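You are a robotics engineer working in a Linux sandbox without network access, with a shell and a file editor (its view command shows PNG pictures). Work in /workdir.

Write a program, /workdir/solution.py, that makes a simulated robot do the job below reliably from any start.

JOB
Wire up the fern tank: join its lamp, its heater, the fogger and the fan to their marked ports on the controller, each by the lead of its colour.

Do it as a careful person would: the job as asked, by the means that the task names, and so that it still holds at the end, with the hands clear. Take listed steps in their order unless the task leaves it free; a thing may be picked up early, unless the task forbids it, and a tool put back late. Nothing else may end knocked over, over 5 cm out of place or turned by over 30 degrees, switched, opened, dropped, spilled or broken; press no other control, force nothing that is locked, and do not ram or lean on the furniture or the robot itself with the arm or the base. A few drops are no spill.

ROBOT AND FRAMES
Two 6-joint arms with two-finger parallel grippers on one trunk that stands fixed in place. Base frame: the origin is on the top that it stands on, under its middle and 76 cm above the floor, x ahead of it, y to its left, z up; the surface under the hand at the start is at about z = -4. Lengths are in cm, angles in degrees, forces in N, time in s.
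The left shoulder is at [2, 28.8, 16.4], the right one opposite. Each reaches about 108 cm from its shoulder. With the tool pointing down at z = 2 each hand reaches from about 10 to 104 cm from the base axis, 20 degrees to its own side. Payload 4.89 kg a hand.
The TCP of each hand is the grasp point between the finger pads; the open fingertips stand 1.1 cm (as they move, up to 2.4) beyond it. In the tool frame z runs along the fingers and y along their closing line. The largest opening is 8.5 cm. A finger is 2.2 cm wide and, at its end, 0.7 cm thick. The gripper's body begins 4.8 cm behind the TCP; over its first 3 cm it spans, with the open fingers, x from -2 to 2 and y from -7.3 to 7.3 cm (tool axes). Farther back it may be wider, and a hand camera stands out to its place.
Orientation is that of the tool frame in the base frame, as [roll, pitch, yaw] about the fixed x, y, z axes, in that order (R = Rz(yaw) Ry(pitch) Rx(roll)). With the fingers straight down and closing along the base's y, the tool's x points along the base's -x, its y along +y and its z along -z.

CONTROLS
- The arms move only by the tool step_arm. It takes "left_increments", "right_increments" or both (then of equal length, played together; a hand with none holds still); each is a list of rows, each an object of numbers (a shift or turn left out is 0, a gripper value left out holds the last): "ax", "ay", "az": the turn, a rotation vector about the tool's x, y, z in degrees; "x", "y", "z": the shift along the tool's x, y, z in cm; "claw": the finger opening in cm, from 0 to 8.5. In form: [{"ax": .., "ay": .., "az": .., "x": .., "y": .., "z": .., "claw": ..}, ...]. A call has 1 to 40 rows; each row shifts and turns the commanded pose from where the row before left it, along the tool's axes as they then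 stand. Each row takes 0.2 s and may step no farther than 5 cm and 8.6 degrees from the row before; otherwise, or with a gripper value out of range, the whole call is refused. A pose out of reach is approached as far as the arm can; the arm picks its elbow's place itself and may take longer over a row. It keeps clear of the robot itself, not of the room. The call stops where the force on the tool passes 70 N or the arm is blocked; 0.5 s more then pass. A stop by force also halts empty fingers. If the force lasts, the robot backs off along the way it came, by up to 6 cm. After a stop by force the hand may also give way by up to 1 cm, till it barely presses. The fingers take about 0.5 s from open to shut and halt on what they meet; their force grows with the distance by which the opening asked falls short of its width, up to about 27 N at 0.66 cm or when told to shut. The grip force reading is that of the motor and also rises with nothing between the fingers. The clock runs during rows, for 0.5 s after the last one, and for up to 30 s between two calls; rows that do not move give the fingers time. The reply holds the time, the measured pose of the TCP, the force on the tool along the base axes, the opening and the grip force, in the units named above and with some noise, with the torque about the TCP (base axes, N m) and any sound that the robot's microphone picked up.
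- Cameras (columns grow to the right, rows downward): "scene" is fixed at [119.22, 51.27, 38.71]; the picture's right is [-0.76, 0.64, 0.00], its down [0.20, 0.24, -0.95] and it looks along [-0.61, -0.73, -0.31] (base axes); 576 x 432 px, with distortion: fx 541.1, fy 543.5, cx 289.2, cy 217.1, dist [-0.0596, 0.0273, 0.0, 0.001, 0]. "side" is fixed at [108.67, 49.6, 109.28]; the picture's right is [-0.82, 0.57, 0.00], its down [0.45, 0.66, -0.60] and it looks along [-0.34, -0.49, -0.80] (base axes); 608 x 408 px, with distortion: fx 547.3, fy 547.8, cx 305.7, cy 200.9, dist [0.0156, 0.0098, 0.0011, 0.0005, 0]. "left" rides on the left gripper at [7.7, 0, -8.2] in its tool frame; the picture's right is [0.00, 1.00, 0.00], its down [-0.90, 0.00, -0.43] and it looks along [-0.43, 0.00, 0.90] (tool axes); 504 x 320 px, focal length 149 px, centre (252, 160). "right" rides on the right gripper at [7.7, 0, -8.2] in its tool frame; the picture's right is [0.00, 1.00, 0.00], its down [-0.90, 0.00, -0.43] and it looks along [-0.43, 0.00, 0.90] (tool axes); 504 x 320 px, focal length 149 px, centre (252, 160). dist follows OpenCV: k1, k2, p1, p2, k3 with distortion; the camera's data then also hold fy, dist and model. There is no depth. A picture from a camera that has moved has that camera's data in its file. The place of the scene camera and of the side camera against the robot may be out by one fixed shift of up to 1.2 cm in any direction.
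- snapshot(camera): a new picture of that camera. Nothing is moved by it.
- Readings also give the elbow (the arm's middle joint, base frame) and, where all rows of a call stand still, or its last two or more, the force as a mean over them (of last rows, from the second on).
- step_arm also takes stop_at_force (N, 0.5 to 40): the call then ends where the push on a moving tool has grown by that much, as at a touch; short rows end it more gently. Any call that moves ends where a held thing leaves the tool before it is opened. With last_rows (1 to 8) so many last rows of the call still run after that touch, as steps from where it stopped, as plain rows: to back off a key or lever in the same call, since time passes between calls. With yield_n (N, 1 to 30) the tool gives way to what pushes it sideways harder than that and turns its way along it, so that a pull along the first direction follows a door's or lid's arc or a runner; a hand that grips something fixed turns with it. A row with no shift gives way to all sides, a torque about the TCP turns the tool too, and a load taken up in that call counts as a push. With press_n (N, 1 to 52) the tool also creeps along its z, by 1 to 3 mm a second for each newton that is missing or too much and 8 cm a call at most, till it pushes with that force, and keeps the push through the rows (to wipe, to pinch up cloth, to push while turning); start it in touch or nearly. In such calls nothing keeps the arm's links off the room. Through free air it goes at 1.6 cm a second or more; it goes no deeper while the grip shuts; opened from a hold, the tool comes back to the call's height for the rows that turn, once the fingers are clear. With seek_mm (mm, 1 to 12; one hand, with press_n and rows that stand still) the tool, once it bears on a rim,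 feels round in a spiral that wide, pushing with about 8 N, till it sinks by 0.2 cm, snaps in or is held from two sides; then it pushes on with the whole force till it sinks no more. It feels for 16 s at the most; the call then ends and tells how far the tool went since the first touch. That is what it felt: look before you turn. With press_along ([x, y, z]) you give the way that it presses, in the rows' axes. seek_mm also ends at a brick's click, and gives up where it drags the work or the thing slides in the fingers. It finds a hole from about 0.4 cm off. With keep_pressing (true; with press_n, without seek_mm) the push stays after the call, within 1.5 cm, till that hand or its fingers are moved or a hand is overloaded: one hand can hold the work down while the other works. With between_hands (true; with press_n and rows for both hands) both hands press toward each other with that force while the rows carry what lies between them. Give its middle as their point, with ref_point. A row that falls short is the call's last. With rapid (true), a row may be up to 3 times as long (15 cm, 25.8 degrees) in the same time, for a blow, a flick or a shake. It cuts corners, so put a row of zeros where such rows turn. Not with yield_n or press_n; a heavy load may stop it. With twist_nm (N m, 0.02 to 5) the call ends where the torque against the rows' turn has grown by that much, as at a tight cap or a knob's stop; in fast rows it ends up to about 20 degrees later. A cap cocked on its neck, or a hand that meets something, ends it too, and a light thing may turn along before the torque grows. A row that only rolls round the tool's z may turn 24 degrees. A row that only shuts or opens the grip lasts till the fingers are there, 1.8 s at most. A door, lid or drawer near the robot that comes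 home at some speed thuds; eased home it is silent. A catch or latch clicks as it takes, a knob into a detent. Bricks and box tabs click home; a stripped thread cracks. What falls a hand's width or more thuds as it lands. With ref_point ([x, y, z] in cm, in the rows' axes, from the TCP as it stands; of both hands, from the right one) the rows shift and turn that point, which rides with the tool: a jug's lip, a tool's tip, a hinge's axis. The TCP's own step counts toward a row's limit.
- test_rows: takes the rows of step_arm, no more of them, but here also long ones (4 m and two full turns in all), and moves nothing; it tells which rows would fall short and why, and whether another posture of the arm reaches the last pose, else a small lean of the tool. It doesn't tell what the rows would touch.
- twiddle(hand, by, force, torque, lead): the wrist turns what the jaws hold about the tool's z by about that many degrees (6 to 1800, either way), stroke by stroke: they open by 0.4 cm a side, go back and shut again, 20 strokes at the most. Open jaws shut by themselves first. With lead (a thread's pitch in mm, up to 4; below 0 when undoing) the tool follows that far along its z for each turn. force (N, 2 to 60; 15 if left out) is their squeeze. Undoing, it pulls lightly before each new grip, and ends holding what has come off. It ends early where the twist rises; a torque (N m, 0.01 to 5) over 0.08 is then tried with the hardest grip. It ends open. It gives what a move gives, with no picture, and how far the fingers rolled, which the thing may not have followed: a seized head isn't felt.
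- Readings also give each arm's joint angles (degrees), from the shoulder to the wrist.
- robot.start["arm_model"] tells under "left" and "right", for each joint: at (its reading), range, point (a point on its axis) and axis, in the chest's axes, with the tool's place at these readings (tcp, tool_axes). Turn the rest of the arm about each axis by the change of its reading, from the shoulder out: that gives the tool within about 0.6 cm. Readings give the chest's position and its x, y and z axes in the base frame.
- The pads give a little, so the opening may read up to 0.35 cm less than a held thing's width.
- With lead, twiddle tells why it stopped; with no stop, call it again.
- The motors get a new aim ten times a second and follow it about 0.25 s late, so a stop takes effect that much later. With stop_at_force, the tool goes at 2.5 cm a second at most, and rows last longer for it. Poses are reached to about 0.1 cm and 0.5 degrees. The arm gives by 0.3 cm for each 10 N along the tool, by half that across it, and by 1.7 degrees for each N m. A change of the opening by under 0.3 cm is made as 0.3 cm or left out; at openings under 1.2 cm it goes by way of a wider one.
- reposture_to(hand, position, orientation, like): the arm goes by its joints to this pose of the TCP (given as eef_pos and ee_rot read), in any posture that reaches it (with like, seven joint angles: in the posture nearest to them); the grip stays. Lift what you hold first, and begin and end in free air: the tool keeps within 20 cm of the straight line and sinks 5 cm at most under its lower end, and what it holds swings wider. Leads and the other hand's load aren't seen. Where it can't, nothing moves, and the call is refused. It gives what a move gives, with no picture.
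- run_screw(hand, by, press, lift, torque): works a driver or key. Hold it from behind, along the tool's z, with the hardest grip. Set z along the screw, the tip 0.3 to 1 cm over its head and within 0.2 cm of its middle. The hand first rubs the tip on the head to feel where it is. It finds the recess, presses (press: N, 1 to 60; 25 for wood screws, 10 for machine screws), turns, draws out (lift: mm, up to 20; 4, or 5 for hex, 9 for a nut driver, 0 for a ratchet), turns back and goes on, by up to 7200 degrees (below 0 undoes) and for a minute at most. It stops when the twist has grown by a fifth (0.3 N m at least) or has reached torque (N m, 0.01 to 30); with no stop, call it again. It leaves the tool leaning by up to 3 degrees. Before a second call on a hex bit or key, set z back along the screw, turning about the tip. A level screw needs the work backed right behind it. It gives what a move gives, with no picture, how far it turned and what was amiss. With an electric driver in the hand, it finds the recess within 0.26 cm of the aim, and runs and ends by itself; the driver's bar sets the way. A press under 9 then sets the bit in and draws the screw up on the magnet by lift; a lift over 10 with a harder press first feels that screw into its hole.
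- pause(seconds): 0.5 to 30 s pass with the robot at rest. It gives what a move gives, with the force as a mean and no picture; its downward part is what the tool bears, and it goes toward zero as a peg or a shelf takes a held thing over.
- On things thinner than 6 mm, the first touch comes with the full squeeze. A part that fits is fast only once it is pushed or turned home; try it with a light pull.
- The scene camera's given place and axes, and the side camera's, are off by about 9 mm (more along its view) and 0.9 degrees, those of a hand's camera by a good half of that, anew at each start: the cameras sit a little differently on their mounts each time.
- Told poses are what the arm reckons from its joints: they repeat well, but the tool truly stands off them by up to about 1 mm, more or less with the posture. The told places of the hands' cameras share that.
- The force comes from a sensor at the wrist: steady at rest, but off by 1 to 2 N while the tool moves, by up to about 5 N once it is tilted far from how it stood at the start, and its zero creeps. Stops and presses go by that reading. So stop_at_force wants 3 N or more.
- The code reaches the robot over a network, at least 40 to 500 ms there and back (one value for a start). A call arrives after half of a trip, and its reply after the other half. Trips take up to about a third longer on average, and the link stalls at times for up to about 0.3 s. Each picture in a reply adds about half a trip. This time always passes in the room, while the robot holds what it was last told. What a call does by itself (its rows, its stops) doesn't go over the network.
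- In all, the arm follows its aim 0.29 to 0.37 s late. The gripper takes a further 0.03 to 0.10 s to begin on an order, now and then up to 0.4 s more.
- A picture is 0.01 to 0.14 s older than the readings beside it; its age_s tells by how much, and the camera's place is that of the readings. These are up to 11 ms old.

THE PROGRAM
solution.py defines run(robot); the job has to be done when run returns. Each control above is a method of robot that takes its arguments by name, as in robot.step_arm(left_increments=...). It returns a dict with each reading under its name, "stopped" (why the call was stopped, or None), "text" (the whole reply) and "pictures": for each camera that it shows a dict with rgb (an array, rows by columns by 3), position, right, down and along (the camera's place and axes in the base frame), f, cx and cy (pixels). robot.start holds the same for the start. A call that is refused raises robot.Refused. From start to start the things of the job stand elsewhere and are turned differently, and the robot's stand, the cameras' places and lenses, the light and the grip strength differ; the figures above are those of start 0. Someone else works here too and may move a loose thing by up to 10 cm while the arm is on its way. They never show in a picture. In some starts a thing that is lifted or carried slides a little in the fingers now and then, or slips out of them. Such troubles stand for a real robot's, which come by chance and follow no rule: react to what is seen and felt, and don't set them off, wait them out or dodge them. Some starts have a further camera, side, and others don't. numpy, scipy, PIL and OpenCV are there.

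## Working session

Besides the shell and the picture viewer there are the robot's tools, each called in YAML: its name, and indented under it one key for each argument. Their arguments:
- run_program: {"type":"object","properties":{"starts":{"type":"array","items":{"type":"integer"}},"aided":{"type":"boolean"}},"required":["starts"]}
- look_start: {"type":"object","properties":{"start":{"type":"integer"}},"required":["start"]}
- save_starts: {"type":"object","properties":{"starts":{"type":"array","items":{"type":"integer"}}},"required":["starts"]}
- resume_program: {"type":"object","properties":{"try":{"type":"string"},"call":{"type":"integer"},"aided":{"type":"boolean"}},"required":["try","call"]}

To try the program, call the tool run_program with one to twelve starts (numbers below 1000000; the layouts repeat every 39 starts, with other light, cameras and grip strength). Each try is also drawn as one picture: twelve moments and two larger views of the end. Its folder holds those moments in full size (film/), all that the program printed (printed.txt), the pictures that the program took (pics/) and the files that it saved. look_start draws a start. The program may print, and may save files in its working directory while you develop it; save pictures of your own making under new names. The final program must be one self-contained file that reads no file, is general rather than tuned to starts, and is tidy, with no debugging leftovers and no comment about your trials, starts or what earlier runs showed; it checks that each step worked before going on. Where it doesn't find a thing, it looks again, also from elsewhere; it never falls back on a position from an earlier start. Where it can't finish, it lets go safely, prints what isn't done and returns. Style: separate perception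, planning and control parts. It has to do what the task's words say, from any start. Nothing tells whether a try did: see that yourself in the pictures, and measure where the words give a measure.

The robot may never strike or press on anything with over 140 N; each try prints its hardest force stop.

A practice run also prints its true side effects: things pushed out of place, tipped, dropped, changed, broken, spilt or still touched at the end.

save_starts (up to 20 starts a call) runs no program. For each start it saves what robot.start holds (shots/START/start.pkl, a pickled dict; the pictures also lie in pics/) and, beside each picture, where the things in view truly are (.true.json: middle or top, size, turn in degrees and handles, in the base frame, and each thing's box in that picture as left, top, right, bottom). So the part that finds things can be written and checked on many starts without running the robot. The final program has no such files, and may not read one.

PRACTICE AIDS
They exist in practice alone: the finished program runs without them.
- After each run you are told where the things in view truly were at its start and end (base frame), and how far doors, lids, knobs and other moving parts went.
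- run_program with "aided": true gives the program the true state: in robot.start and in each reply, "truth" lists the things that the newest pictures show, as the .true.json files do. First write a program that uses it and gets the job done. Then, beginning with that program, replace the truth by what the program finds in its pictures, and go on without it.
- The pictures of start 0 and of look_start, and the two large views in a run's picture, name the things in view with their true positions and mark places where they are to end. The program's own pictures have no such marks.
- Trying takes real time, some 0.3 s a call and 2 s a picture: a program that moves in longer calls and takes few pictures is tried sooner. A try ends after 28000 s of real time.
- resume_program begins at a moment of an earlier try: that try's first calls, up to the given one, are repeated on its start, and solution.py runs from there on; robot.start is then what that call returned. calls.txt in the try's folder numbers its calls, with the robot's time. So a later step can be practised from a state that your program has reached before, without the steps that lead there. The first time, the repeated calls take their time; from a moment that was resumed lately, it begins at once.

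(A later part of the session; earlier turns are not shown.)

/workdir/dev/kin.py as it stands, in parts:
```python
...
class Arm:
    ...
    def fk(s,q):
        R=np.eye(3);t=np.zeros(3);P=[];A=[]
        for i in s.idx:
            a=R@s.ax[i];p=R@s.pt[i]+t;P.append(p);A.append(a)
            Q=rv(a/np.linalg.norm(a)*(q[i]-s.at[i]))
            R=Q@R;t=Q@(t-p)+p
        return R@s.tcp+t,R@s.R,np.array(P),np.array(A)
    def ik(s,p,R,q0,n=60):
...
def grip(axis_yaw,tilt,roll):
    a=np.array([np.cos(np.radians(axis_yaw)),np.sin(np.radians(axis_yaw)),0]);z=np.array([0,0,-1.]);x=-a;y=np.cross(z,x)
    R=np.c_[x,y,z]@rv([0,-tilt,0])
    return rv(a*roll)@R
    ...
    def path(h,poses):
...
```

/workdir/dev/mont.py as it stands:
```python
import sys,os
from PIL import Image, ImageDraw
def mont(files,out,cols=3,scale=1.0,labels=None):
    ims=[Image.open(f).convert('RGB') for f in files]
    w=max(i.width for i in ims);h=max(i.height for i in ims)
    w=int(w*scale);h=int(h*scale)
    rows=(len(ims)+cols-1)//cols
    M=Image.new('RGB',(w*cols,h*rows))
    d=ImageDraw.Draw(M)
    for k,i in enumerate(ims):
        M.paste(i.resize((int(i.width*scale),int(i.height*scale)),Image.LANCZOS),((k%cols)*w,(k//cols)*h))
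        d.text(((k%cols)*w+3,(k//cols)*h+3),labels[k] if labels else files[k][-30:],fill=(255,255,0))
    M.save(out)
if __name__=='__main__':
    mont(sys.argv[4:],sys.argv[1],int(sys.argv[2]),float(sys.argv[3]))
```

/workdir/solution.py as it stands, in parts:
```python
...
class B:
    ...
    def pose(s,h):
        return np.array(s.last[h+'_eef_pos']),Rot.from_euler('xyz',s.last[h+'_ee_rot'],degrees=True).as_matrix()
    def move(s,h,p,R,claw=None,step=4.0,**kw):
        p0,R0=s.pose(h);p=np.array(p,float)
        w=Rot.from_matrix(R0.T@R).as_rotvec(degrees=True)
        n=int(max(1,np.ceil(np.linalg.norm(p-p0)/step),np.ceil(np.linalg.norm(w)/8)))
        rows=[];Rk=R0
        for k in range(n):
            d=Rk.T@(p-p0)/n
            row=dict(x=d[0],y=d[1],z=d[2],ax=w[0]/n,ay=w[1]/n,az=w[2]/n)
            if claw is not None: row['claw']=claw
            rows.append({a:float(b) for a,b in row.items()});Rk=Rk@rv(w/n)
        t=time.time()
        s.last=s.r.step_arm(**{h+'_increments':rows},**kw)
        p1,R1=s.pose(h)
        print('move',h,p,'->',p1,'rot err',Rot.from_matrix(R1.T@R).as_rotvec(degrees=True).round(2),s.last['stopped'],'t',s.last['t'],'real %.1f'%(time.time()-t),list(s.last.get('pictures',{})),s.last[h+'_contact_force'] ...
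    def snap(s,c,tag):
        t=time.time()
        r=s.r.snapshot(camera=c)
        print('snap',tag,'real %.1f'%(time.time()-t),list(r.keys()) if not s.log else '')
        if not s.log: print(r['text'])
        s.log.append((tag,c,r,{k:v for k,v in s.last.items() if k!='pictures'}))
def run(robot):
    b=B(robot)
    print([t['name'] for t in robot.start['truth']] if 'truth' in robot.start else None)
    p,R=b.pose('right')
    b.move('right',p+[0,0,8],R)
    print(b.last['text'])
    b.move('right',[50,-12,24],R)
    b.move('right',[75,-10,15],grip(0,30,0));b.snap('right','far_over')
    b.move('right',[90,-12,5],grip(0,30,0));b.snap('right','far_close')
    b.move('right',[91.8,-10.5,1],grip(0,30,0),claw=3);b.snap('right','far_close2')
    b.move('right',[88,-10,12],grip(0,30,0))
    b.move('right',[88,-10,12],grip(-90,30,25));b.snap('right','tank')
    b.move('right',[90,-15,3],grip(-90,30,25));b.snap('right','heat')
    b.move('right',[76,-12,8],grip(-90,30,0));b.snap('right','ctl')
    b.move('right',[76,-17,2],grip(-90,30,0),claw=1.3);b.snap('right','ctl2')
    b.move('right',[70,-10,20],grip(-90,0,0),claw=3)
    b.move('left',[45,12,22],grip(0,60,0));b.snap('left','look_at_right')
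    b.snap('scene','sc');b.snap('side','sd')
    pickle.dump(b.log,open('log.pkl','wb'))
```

View /workdir/dev/m1.png

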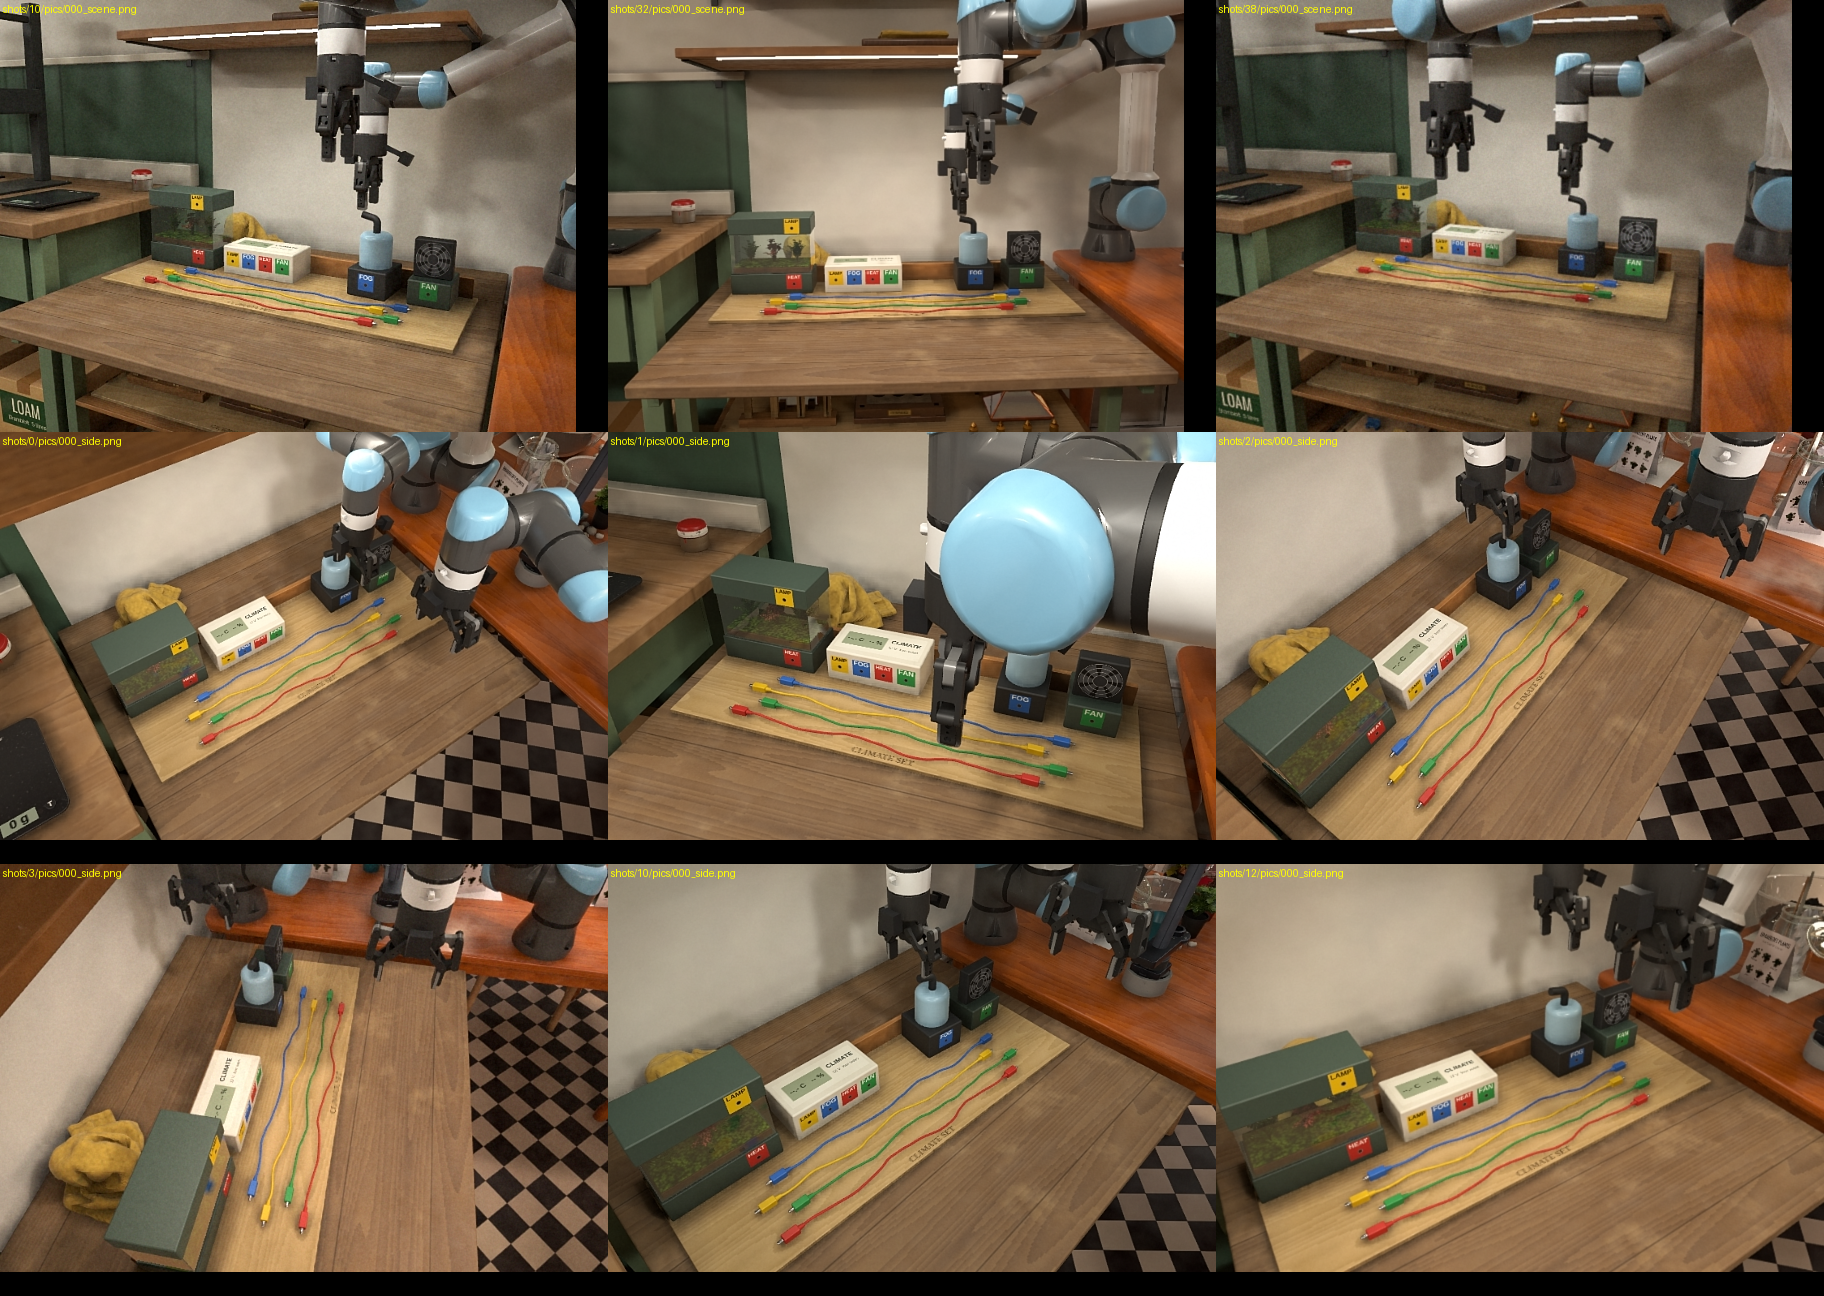

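```bash
cd /workdir; python3 - <<'E'
from PIL import Image, ImageDraw
ims=[]
for s in (32,38,10,24):
    a=Image.open(f'shots/{s}/pics/000_scene.png').crop((0,0,576,120)).resize((576*3,360),Image.LANCZOS)
    d=ImageDraw.Draw(a)
    for x in range(0,576,50): d.line([(x*3+1,0),(x*3+1,12)],fill='cyan');d.text((x*3+3,12),str(x),fill='cyan')
    for y in range(0,120,20): d.line([(0,y*3+1),(12,y*3+1)],fill='cyan');d.text((14,y*3),str(y),fill='cyan')
    ims.append(a)
M=Image.new('RGB',(576*3,360*4))
for k,a in enumerate(ims):M.paste(a,(0,360*k))
M.save('dev/z.png')
E
for s in 32 38 10 24; do cat shots/$s/pics/000_scene.json; echo; done; grep -o 'stopped in row.\{70\}' runs/003_start0/printed.txt | head -3
```

```text
{"position": [71.03, 107.62, 37.01], "right": [-0.9996, 0.0282, 0.0], "down": [0.0048, 0.1707, -0.9853], "along": [-0.0278, -0.9849, -0.1708], "f": 541.1, "cx": 289.2, "cy": 217.1, "fy": 543.5, "dist": [-0.0596, 0.0273, 0.0, 0.001, 0], "model": "radial", "age_s": 0.113}
{"position": [22.85, 94.78, 38.42], "right": [-0.9352, -0.354, 0.0], "down": [-0.0787, 0.2078, -0.975], "along": [0.3451, -0.9119, -0.2222], "f": 541.1, "cx": 289.2, "cy": 217.1, "fy": 543.5, "dist": [-0.0596, 0.0273, 0.0, 0.001, 0], "model": "radial", "age_s": 0.092}
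{"position": [18.25, 90.13, 36.34], "right": [-0.9154, -0.4024, 0.0], "down": [-0.0774, 0.176, -0.9813], "along": [0.3949, -0.8984, -0.1923], "f": 541.1, "cx": 289.2, "cy": 217.1, "fy": 543.5, "dist": [-0.0596, 0.0273, 0.0, 0.001, 0], "model": "radial", "age_s": 0.034}
{"position": [108.63, 94.66, 43.63], "right": [-0.9393, 0.3431, 0.0], "down": [0.0841, 0.2301, -0.9695], "along": [-0.3326, -0.9107, -0.245], "f": 541.1, "cx": 289.2, "cy": 217.1, "fy": 543.5, "dist": [-0.0596, 0.0273, 0.0, 0.001, 0], "model": "radial", "age_s": 0.082}
stopped in row 2 (right hand): the arm was blocked (forearm on something outside); t
stopped in row 2 (right hand): the arm was blocked (forearm on something outside); t
stopped in row 2 (right hand): the arm was blocked (forearm on something outside); t
```

View /workdir/dev/z.png

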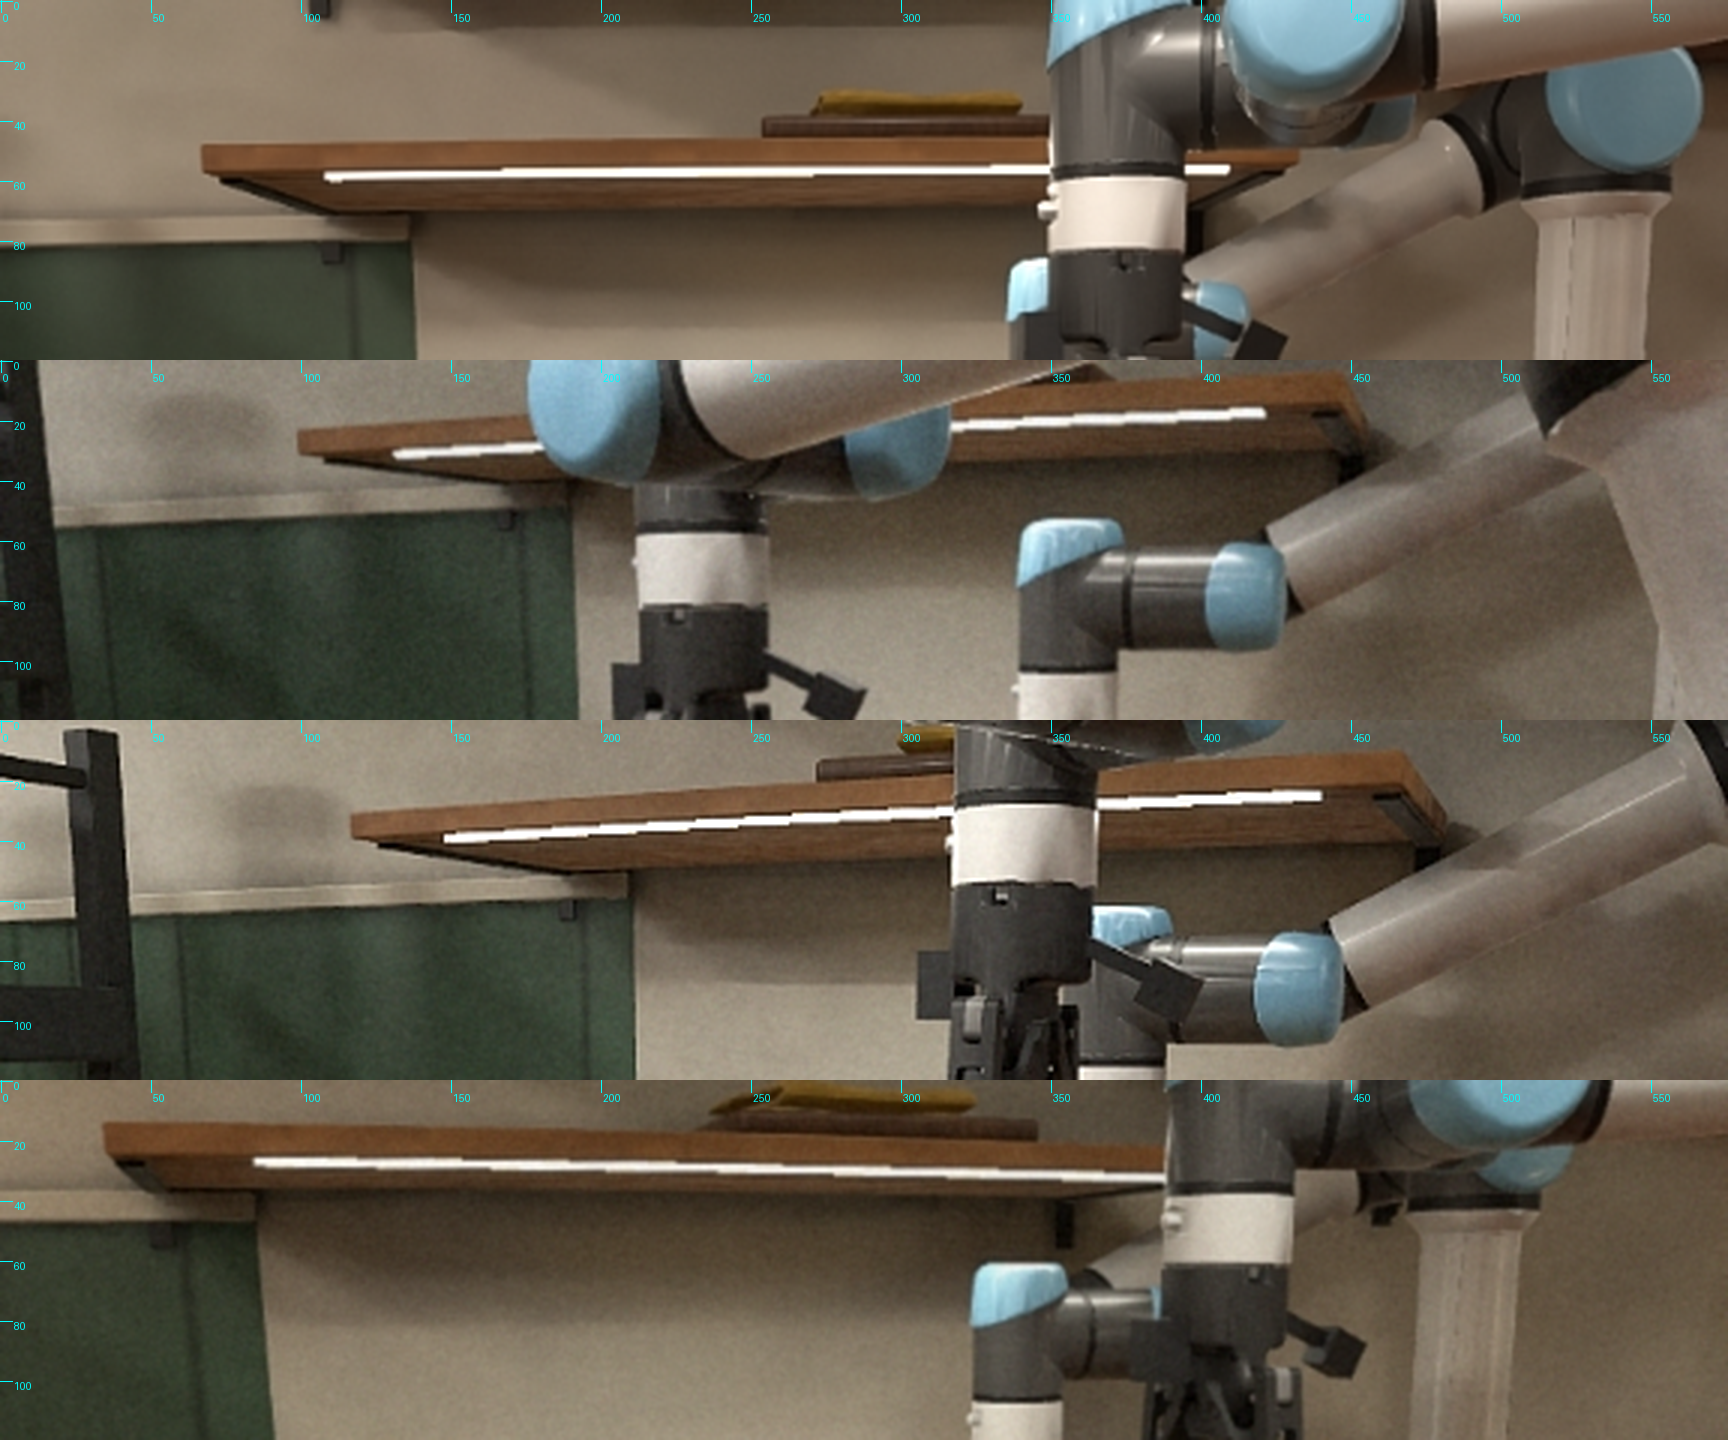

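```bash
cd /workdir; cat > dev/tri.py <<'E'
import json,numpy as np,cv2
def ray(s,u,v,cam='scene'):
    c=json.load(open(f'shots/{s}/pics/000_{cam}.json'))
    K=np.array([[c['f'],0,c['cx']],[0,c.get('fy',c['f']),c['cy']],[0,0,1]])
    n=cv2.undistortPoints(np.array([[[u,v]]],float),K,np.array(c.get('dist',[0]*5),float))[0,0]
    d=np.array(c['right'])*n[0]+np.array(c['down'])*n[1]+np.array(c['along'])
    return np.array(c['position']),d/np.linalg.norm(d)
def tri(obs):
    A=np.zeros((3,3));b=np.zeros(3);rs=[ray(*o) for o in obs]
    for p,d in rs:
        M=np.eye(3)-np.outer(d,d);A+=M;b+=M@p
    x=np.linalg.solve(A,b)
    return x.round(1),[round(np.linalg.norm(np.cross(x-p,d)),1) for p,d in rs]
if __name__=='__main__':
    print('far front bottom',tri([(32,67,57),(38,99,31),(10,117,39),(24,35,24)]))
    print('far front top',tri([(32,67,48),(38,99,23),(10,117,31),(24,35,14)]))
    print('near front bottom',tri([(32,432,55),(38,446,14),(10,467,21)]))
    print('near front top',tri([(32,432,46),(38,446,3),(10,467,10.5)]))
    print('near back bottom',tri([(32,404,68),(38,455,30),(10,482,41)]))
    print('strip near',tri([(32,409,56),(38,421,17.5),(10,440,25)]))
    import sys; sys.path.insert(0,'dev')
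E
python3 dev/tri.py; python3 - <<'E'
import pickle,sys,numpy as np
sys.path.insert(0,'/workdir/dev')
from kin import *
np.set_printoptions(precision=1,suppress=True,linewidth=150)
st=pickle.load(open('/workdir/shots/0/start.pkl','rb'))
a=Arm(st['arm_model']['right'],np.array(st['chest position']))
print(a.fk(np.array([14.5, 2.8, 0.0, 110.1, 112.8, 90.0, 14.4]))[2])
for tag,c,r,l in pickle.load(open('/workdir/runs/003_start0/log.pkl','rb'))[:7]:
    print(a.fk(np.array(l['right_joint angles']))[2][2:5].ravel())
for s in (2,3,1,11,12,26):
    st=pickle.load(open(f'/workdir/shots/{s}/start.pkl','rb'))
    a=Arm(st['arm_model']['right'],np.array(st['chest position']))
    print(s,a.at,a.fk(a.at)[2][2:6].ravel())
E
```

```text
far front bottom (array([118.2, -22.9,  53.9]), [np.float64(1.9), np.float64(1.2), np.float64(1.8), np.float64(0.8)])
far front top (array([118. , -22.8,  55.9]), [np.float64(1.8), np.float64(1.2), np.float64(1.8), np.float64(0.8)])
near front bottom (array([ 32.5, -26.9,  54.1]), [np.float64(0.6), np.float64(1.7), np.float64(1.5)])
near front top (array([ 32.6, -26.8,  56.2]), [np.float64(0.6), np.float64(1.7), np.float64(1.5)])
near back bottom (array([ 32.3, -56.4,  53.8]), [np.float64(0.6), np.float64(2.2), np.float64(2.0)])
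strip near (array([ 37.8, -28.2,  53.8]), [np.float64(0.5), np.float64(1.6), np.float64(1.4)])
[[  6.  -42.   16.4]
 [  2.5 -28.6  16.4]
 [  7.8 -40.8  58.9]
 [ 42.8 -31.8  43.6]
 [ 39.6 -19.5  43.6]
 [ 49.3 -17.   33.6]]
[ 20.3 -36.8  56.1  52.7 -26.8  36.6  49.  -14.7  36.6]
[ 20.  -36.9  56.2  51.9 -26.8  35.7  48.  -14.7  35.7]
[ 19.6 -36.9  56.3  51.1 -26.8  35.3  47.3 -14.7  35.3]
[ 19.9 -36.6  56.2  50.7 -26.1  34.4  46.6 -14.1  34.4]
[ 20.  -36.4  56.1  50.2 -25.8  33.5  46.1 -13.9  33.5]
[ 20.8 -35.9  55.8  51.  -25.1  33.2  46.7 -13.2  33.2]
[ 20.2 -36.   56.   49.9 -25.1  32.9  45.5 -13.2  32.9]
2 [  0.5   0.8   0.  116.5 117.   90.1   0.5] [  6.6 -41.3  58.9  41.4 -41.   40.9  41.3 -28.3  40.9  51.3 -28.3  30.8]
3 [-21.  -27.2   0.  136.9 109.6  90.  -21. ] [-11.9 -34.4  54.2  22.5 -47.6  41.   27.1 -35.7  41.   36.4 -39.3  31. ]
1 [ -3.7 -26.    0.  129.1 103.1  90.   -3.7] [-12.5 -40.1  54.6  25.6 -42.6  45.7  26.4 -29.9  45.7  36.4 -30.5  35.7]
11 [  9.6 -30.6   0.  131.3 100.7  90.    9.5] [-15.4 -44.9  53.   22.5 -38.5  45.7  20.4 -26.   45.7  30.3 -24.3  35.7]
12 [-17.6 -22.2   0.  127.  104.9  90.  -17.7] [ -9.1 -36.5  55.7  27.  -48.   45.7  30.9 -35.9  45.7  40.4 -38.9  35.7]
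26 [  5.6 -36.3   0.  130.4  94.2  90.    5.5] [-19.1 -43.8  50.7  19.8 -40.   47.8  18.6 -27.3  47.8  28.5 -26.4  37.8]
```

```bash
cd /workdir; cat > dev/ortho.py <<'E'
import json,numpy as np,cv2
from PIL import Image
def proj(c,P):
    d=P-np.array(c['position']);z=d@np.array(c['along']);x=d@np.array(c['right'])/z;y=d@np.array(c['down'])/z
    if 'dist' in c:
        k1,k2,p1,p2,k3=c['dist'];r=x*x+y*y;g=1+k1*r+k2*r*r
        x,y=x*g+2*p1*x*y+p2*(r+2*x*x),y*g+p1*(r+2*y*y)+2*p2*x*y
    return np.where(z>0,c['f']*x+c['cx'],-1),c.get('fy',c['f'])*y+c['cy']
def ortho(s,cam,z,x0,x1,y0,y1,k):
    c=json.load(open(f'shots/{s}/pics/000_{cam}.json'));im=np.array(Image.open(f'shots/{s}/pics/000_{cam}.png').convert('RGB'))
    X,Y=np.meshgrid(np.arange(x0,x1,1/k),np.arange(y1,y0,-1/k))
    u,v=proj(c,np.dstack([X,Y,np.full_like(X,z)]))
    o=cv2.remap(im,u.astype('f4'),v.astype('f4'),cv2.INTER_LINEAR)
    for x in range(x0,x1,10): 
        cv2.line(o,(int((x-x0)*k),0),(int((x-x0)*k),o.shape[0]),(0,255,255),1) if x%20==0 else 0
        cv2.putText(o,str(x),(int((x-x0)*k)+2,10),0,0.33,(0,255,255)) if x%20==0 else 0
    for y in range(y0,y1,10):
        if y%20==0: cv2.line(o,(0,int((y1-y)*k)),(o.shape[1],int((y1-y)*k)),(0,255,255),1);cv2.putText(o,str(y),(2,int((y1-y)*k)-2),0,0.33,(0,255,255))
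    cv2.putText(o,f'{s} {cam}',(40,30),0,0.6,(255,255,0),2)
    return o
if __name__=='__main__':
    L=[ortho(s,'side',-4,0,130,-70,30,3.4) for s in (0,3,10,12,13,15,22,25,26,27,28,32,33,34,35,38)]
    Image.fromarray(np.vstack([np.hstack(L[i:i+4]) for i in range(0,16,4)])).save('dev/z.png')
E
python3 dev/ortho.py
```

```text
(no output)
```

View /workdir/dev/z.png

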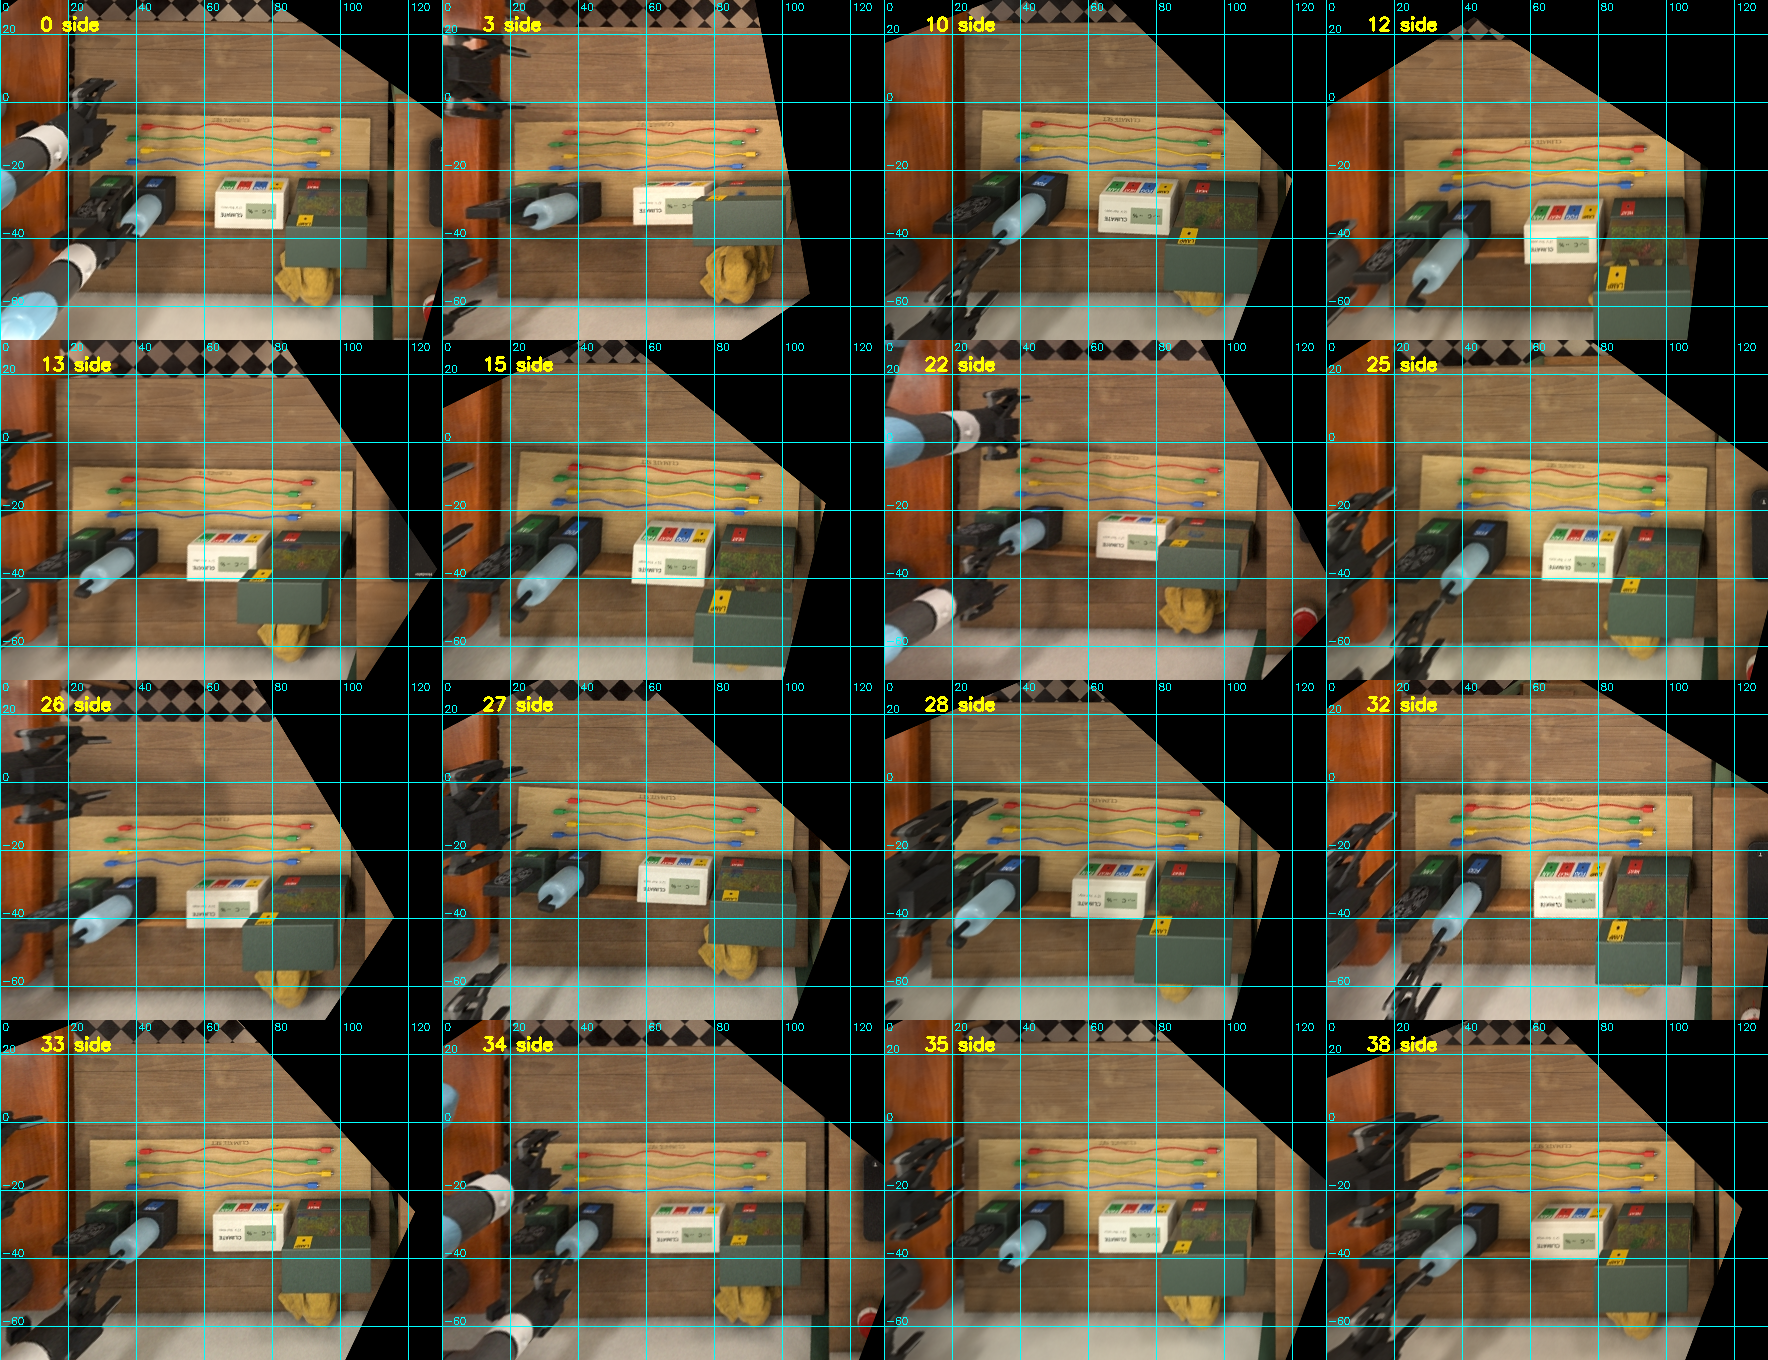

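```bash
cd /workdir; python3 - <<'E'
s=open('solution.py').read()
head=s[:s.index('def run(robot)')]
head=head.replace("""        print('snap',tag,'real %.1f'%(time.time()-t),list(r.keys()) if not s.log else '')
        if not s.log: print(r['text'])
""","").replace("""        p1,R1=s.pose(h)
""","""        p1,R1=s.pose(h)
        if s.last['stopped']: print(s.last['text']);pickle.dump(s.log,open('log.pkl','wb'));raise SystemError('stopped')
""")
open('dev/head.py','w').write(head)
open('solution.py','w').write(head+'''
def run(robot):
    b=B(robot)
    p,R=b.pose('left')
    b.move('left',[55,12,30],grip(-90,30,0));b.snap('left','a')
    b.move('left',[50,0,40],grip(-90,100,0));b.snap('left','b')
    b.move('left',[30,0,45],grip(-90,100,0));b.snap('left','c')
    b.move('left',[30,-5,30],grip(-90,120,0));b.snap('left','d')
    b.move('left',[45,-5,30],grip(-110,120,0));b.snap('left','e')
    b.move('left',[45,0,30],grip(-120,60,0));b.snap('left','f')
    b.move('left',[30,-3,25],grip(-160,50,0));b.snap('left','g')
    b.move('left',[35,15,25],grip(-170,55,0));b.snap('left','h')
    pickle.dump(b.log,open('log.pkl','wb'))
''')
E
python3 - <<'E'
import sys,pickle,numpy as np
sys.path.insert(0,'/workdir/dev')
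from kin import *
np.set_printoptions(precision=1,suppress=True,linewidth=150)
st=pickle.load(open('/workdir/shots/3/start.pkl','rb'))
a=Arm(st['arm_model']['left'],np.array(st['chest position']));q=a.at.copy();x,R,_,_=a.fk(q)
for p,R2 in [([55,12,30],grip(-90,30,0)),([50,0,40],grip(-90,100,0)),([30,0,45],grip(-90,100,0)),([30,-5,30],grip(-90,120,0)),([45,-5,30],grip(-110,120,0)),([45,0,30],grip(-120,60,0)),([30,-3,25],grip(-160,50,0)),([35,15,25],grip(-170,55,0))]:
    p=np.array(p,float);w=Rot.from_matrix(R2@R.T).as_rotvec()
    for k in np.linspace(0,1,12)[1:]: q,e=a.ik(x+(p-x)*k,Rot.from_rotvec(w*k).as_matrix()@R,q)
    x,R=p,R2;print(p,q,round(e,2),a.fk(q)[2][2:].ravel())
E
```

```text
[55. 12. 30.] [  5.2   2.9   0.   99.5 105.4  60.1 -84. ] 0.0 [ 8.1 41.1 58.9 46.2 37.6 50.4 45.1 25.  50.4 55.  19.1 42.3]
[50.  0. 40.] [  6.1  31.1   0.   93.3 273.4  11.7  58.5] 0.01 [27.7 39.  52.8 59.9 35.6 30.7 58.5 22.9 30.7 50.  14.  37.5]
[30.  0. 45.] [ 10.7   5.2   0.  124.8 263.5  14.6  42.6] 0.0 [ 9.6 40.6 58.7 39.1 35.  33.6 36.8 22.6 33.6 30.  14.  42.5]
[30. -5. 30.] [ 25.1  40.3   0.  119.8 303.7  38.3  46.9] 0.0 [30.6 29.7 48.8 42.7 24.  12.  37.3 12.5 12.  30.   7.3 22.9]
[45. -5. 30.] [ 16.1  48.8   0.   81.5 316.9  30.2  97.7] 0.0 [36.5 32.5 44.4 65.2 24.1 19.1 61.7 11.9 19.1 49.2  6.6 22.9]
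[45.  0. 30.] [ 11.6   9.5   0.   97.5 438.3  34.7 236.4] 0.0 [12.7 39.9 58.3 49.4 32.4 46.9 46.9 19.9 46.9 51.1 10.7 37.1]
[30. -3. 25.] [ 29.3  13.    0.   93.5 428.6  54.5 216.8] 0.0 [14.  36.7 57.8 46.8 18.3 46.7 40.5  7.2 46.7 40.2  0.7 34.1]
[35. 15. 25.] [ 11.5  11.8   0.   94.7 413.5  72.5 192.7] 0.0 [14.3 39.6 58.  51.2 32.1 46.9 48.6 19.7 46.9 46.5 17.  33.2]
```

```bash
cd /workdir; cat > dev/chk.py <<'E'
import sys,pickle,numpy as np
sys.path.insert(0,'/workdir/dev')
from kin import *
np.set_printoptions(precision=1,suppress=True,linewidth=170)
def chk(s,h,poses):
    st=pickle.load(open(f'/workdir/shots/{s}/start.pkl','rb'))
    a=Arm(st['arm_model'][h],np.array(st['chest position']));q=a.at.copy();x,R,_,_=a.fk(q)
    for p,g in poses:
        R2=grip(*g)
        p=np.array(p,float);w=Rot.from_matrix(R2@R.T).as_rotvec()
        for k in np.linspace(0,1,12)[1:]: q,e=a.ik(x+(p-x)*k,Rot.from_rotvec(w*k).as_matrix()@R,q)
        x,R=p,R2;print(p,g,q,round(e,2),a.fk(q)[2][2:].ravel())
E
cat > dev/poses.py <<'E'
P=[([55,12,30],(-40,30,0)),([48,-3,45],(-45,80,0)),([42,-8,36],(-45,85,0)),([60,-8,36],(-45,85,0)),([55,0,35],(-60,30,0)),([50,0,35],(-130,30,0)),([45,-8,35],(-135,70,0)),([35,-8,25],(-150,45,0)),([35,10,25],(-165,45,0))]
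E
python3 -c "
import sys;sys.path.insert(0,'dev')
from chk import *;from poses import P
chk(3,'left',P)"
cat dev/head.py dev/poses.py > solution.py; cat >> solution.py <<'E'
def run(robot):
    b=B(robot)
    for i,(p,g) in enumerate(P):
        b.move('left',p,grip(*g));b.snap('left',str(i))
    pickle.dump(b.log,open('log.pkl','wb'))
E
```

```text
[55. 12. 30.] (-40, 30, 0) [ 12.1  -3.5   0.  111.9 135.5  76.5 -24.6] 0.0 [ 3.3 41.9 58.8 39.7 34.1 46.4 37.  21.6 46.4 49.6 16.6 42.3]
[48. -3. 45.] (-45, 80, 0) [ 27.4  -0.7   0.  120.5 199.4  72.7  -3.1] 0.0 [ 5.2 41.6 58.9 35.4 26.  39.4 29.5 14.7 39.4 38.1  6.9 47.5]
[42. -8. 36.] (-45, 85, 0) [ 39.4  12.5   0.  126.9 224.3  84.5  -0.5] 0.0 [12.6 35.6 57.9 32.3 19.4 28.2 24.3  9.6 28.2 32.   2.  37.2]
[60. -8. 36.] (-45, 85, 0) [ 26.   25.2   0.  107.8 217.7  71.1  -1.7] 0.0 [21.9 33.5 54.9 47.7 20.9 28.2 42.1  9.5 28.2 50.   2.  37.2]
[55.  0. 35.] (-60, 30, 0) [ 21.7   5.2   0.   94.9 124.5  72.  -34.4] 0.0 [ 9.3 39.9 58.7 45.2 25.6 51.8 40.5 13.9 51.8 51.4  6.1 47.3]
[50.  0. 35.] (-130, 30, 0) [  19.7   14.7    0.    74.7   78.    62.  -113.2] 0.0 [15.9 37.7 57.5 52.8 24.5 57.9 48.5 12.6 57.9 54.6  5.4 47.3]
[45. -8. 35.] (-135, 70, 0) [  19.7   24.8    0.    71.2   46.4   31.9 -144.1] 0.0 [22.5 35.4 55.  59.2 22.2 50.9 55.  10.3 50.9 54.4  1.4 39.9]
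[35. -8. 25.] (-150, 45, 0) [  30.6   16.6    0.    89.2   79.5   52.  -128.6] 0.0 [16.1 35.3 57.1 48.5 16.1 46.5 42.1  5.1 46.5 43.7 -3.  35.1]
[35. 10. 25.] (-165, 45, 0) [  16.6    8.1    0.    96.5   64.2   68.2 -156.5] 0.0 [11.5 39.6 58.5 47.9 28.8 48.6 44.2 16.6 48.6 44.7 12.6 35.1]
```

run_program:
  starts: [3,0]

```text
start 3: the program ran to its end; ended at 19 s after 18 calls; force stops 0; side effects: none; picture: runs/004_start3/film.png
truly, at the start (base frame, cm): blue lead middle [60.9, -17.7, -2.7]; blue barrel plug middle [87.0, -17.3, -2.3], turned 81.0 degrees; blue barrel plug middle [34.8, -18.1, -2.3], turned -78.0 degrees; yellow lead middle [64.9, -14.2, -2.7]; yellow barrel plug middle [90.9, -13.8, -2.3], turned 85.0 degrees; yellow barrel plug middle [38.8, -14.6, -2.3], turned -78.0 degrees; green lead middle [60.8, -10.9, -2.7]; green barrel plug middle [86.9, -10.5, -2.3], turned 89.0 degrees; green barrel plug middle [34.7, -11.3, -2.3], turned -80.0 degrees; red lead middle [64.7, -7.4, -2.7]; red barrel plug middle [90.8, -7.0, -2.3], turned 87.0 degrees; red barrel plug middle [38.7, -7.8, -2.3], turned -75.0 degrees; fogger middle [43.0, -27.2, 6.0], turned -179.0 degrees; airing fan middle [30.5, -27.4, 3.9], turned -179.0 degrees; climate set board middle [62.9, -18.9, -1.2], turned -179.0 degrees; controller middle [71.0, -26.7, 0.5], turned -179.0 degrees
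truly, at the end (base frame, cm): blue lead middle [60.9, -17.7, -2.7]; blue barrel plug middle [87.0, -17.3, -2.3], turned 81.0 degrees; blue barrel plug middle [34.8, -18.1, -2.3], turned -78.0 degrees; yellow lead middle [64.9, -14.2, -2.7]; yellow barrel plug middle [90.9, -13.8, -2.3], turned 85.0 degrees; yellow barrel plug middle [38.8, -14.6, -2.3], turned -78.0 degrees; green lead middle [60.8, -10.9, -2.7]; green barrel plug middle [86.9, -10.5, -2.3], turned 89.0 degrees; green barrel plug middle [34.7, -11.3, -2.3], turned -80.0 degrees; red lead middle [64.7, -7.4, -2.7]; red barrel plug middle [90.8, -7.0, -2.3], turned 87.0 degrees; red barrel plug middle [38.7, -7.8, -2.3], turned -75.0 degrees; fogger middle [43.0, -27.2, 6.0], turned -179.0 degrees; airing fan middle [30.5, -27.4, 3.9], turned -179.0 degrees; climate set board middle [62.9, -18.9, -1.2], turned -179.0 degrees; controller middle [71.0, -26.7, 0.5], turned -179.0 degrees
move left [55. 12. 30.] -> [55.01 12.03 30.02] rot err [-0.    0.1  -0.17] None t 2.1 real 1.0 [] [-1.6, 0.8, 1.3]
move left [48. -3. 45.] -> [48.01 -3.   44.97] rot err [ 0.18 -0.2   0.28] None t 4.4 real 1.0 [] [-4.1, 5.3, 3.5]
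move left [42. -8. 36.] -> [42.07 -8.02 36.03] rot err [-0.09 -0.09 -0.33] None t 5.9 real 0.6 [] [-4.3, 5.1, 4.4]
move left [60. -8. 36.] -> [60.08 -7.95 35.93] rot err [-0.3   0.1   0.09] None t 7.8 real 0.8 [] [-5.0, 5.4, 4.0]
move left [55.  0. 35.] -> [ 5.487e+01 -1.000e-02  3.499e+01] rot err [0.1  0.2  0.52] None t 10.3 real 1.1 [] [-0.1, 0.4, 2.3]
move left [50.  0. 35.] -> [50.   -0.09 35.02] rot err [-0.05 -0.3  -0.26] None t 13.1 real 1.2 [] [0.2, -0.3, 1.7]
move left [45. -8. 35.] -> [45.05 -7.97 35.06] rot err [ 0.16 -0.2   0.24] None t 15.2 real 0.9 [] [-1.5, 1.8, 3.6]
move left [35. -8. 25.] -> [35.02 -8.01 24.96] rot err [ 0.02  0.5  -0.28] None t 16.9 real 0.7 [] [-0.3, -0.1, 2.3]
move left [35. 10. 25.] -> [34.9   9.99 25.1 ] rot err [ 0.24 -0.1   0.14] None t 18.7 real 0.8 [] [0.2, -0.8, 1.1]

start 0: the program ran to its end; ended at 21 s after 18 calls; force stops 0; side effects: none; picture: runs/004_start0/film.png
truly, at the start (base frame, cm): blue lead middle [65.7, -17.1, -2.7]; blue barrel plug middle [91.8, -17.3, -2.3], turned 80.0 degrees; blue barrel plug middle [39.6, -17.0, -2.3], turned -79.0 degrees; yellow lead middle [69.8, -13.7, -2.7]; yellow barrel plug middle [95.8, -13.9, -2.3], turned 83.0 degrees; yellow barrel plug middle [43.7, -13.6, -2.3], turned -79.0 degrees; green lead middle [65.7, -10.3, -2.7]; green barrel plug middle [91.8, -10.5, -2.3], turned 87.0 degrees; green barrel plug middle [39.7, -10.2, -2.3], turned -81.0 degrees; red lead middle [69.8, -7.0, -2.7]; red barrel plug middle [95.9, -7.1, -2.3], turned 86.0 degrees; red barrel plug middle [43.7, -6.8, -2.3], turned -76.0 degrees; fogger middle [47.7, -26.2, 6.0], turned 180.0 degrees; airing fan middle [35.2, -26.1, 3.9], turned 180.0 degrees;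 climate set board middle [67.7, -18.3, -1.2], turned 180.0 degrees; controller middle [75.7, -26.4, 0.5], turned 180.0 degrees
truly, at the end (base frame, cm): blue lead middle [65.7, -17.1, -2.7]; blue barrel plug middle [91.8, -17.3, -2.3], turned 80.0 degrees; blue barrel plug middle [39.6, -17.0, -2.3], turned -79.0 degrees; yellow lead middle [69.8, -13.7, -2.7]; yellow barrel plug middle [95.8, -13.9, -2.3], turned 83.0 degrees; yellow barrel plug middle [43.7, -13.6, -2.3], turned -79.0 degrees; green lead middle [65.7, -10.3, -2.7]; green barrel plug middle [91.8, -10.5, -2.3], turned 87.0 degrees; green barrel plug middle [39.7, -10.2, -2.3], turned -81.0 degrees; red lead middle [69.8, -7.0, -2.7]; red barrel plug middle [95.9, -7.1, -2.3], turned 86.0 degrees; red barrel plug middle [43.7, -6.8, -2.3], turned -76.0 degrees; fogger middle [47.7, -26.2, 6.0], turned 180.0 degrees; airing fan middle [35.2, -26.1, 3.9], turned 180.0 degrees; climate set board middle [67.7, -18.3, -1.2], turned 180.0 degrees; controller middle [75.7, -26.4, 0.5], turned 180.0 degrees
move left [55. 12. 30.] -> [55.   12.07 30.  ] rot err [-0.05  0.   -0.09] None t 2.2 real 1.0 [] [-0.6, 0.7, -0.1]
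move left [48. -3. 45.] -> [47.98 -3.1  45.02] rot err [0.08 0.   0.21] None t 4.8 real 1.1 [] [-1.2, 0.8, -0.7]
move left [42. -8. 36.] -> [42.07 -7.9  35.98] rot err [ 0.21  0.21 -0.28] None t 6.6 real 0.9 [] [-1.1, 0.1, -1.3]
move left [60. -8. 36.] -> [60.   -8.1  35.86] rot err [-0.41 -0.2   0.2 ] None t 8.8 real 0.8 [] [-1.4, 0.6, -1.5]
move left [55.  0. 35.] -> [5.498e+01 1.000e-02 3.506e+01] rot err [0.45 0.3  0.26] None t 11.6 real 1.1 [] [0.0, 0.2, -0.3]
move left [50.  0. 35.] -> [5.000e+01 2.000e-02 3.507e+01] rot err [-0.4  -0.   -0.17] None t 14.6 real 1.2 [] [-0.4, -0.3, -0.8]
move left [45. -8. 35.] -> [45.04 -8.04 34.98] rot err [ 0.03  0.   -0.17] None t 16.9 real 0.9 [] [-1.3, -1.3, -1.2]
move left [35. -8. 25.] -> [35.   -7.98 25.05] rot err [0.01 0.2  0.21] None t 18.9 real 0.9 [] [0.0, -1.2, -0.6]
move left [35. 10. 25.] -> [34.94  9.99 25.  ] rot err [0.07 0.2  0.07] None t 21.1 real 0.8 [] [-0.4, -1.4, -0.8]
```

```bash
cd /workdir; python3 dev/mont.py dev/m1.png 3 1.2 $(ls runs/004_start3/pics/0*_left.png | tail -9); ls runs/004_start3/pics/*.png
```

```text
runs/004_start3/pics/000_left.png
runs/004_start3/pics/000_right.png
runs/004_start3/pics/000_scene.png
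runs/004_start3/pics/000_side.png
runs/004_start3/pics/002_left.png
runs/004_start3/pics/004_left.png
runs/004_start3/pics/007_left.png
runs/004_start3/pics/009_left.png
runs/004_start3/pics/011_left.png
runs/004_start3/pics/014_left.png
runs/004_start3/pics/016_left.png
runs/004_start3/pics/018_left.png
runs/004_start3/pics/021_left.png
```

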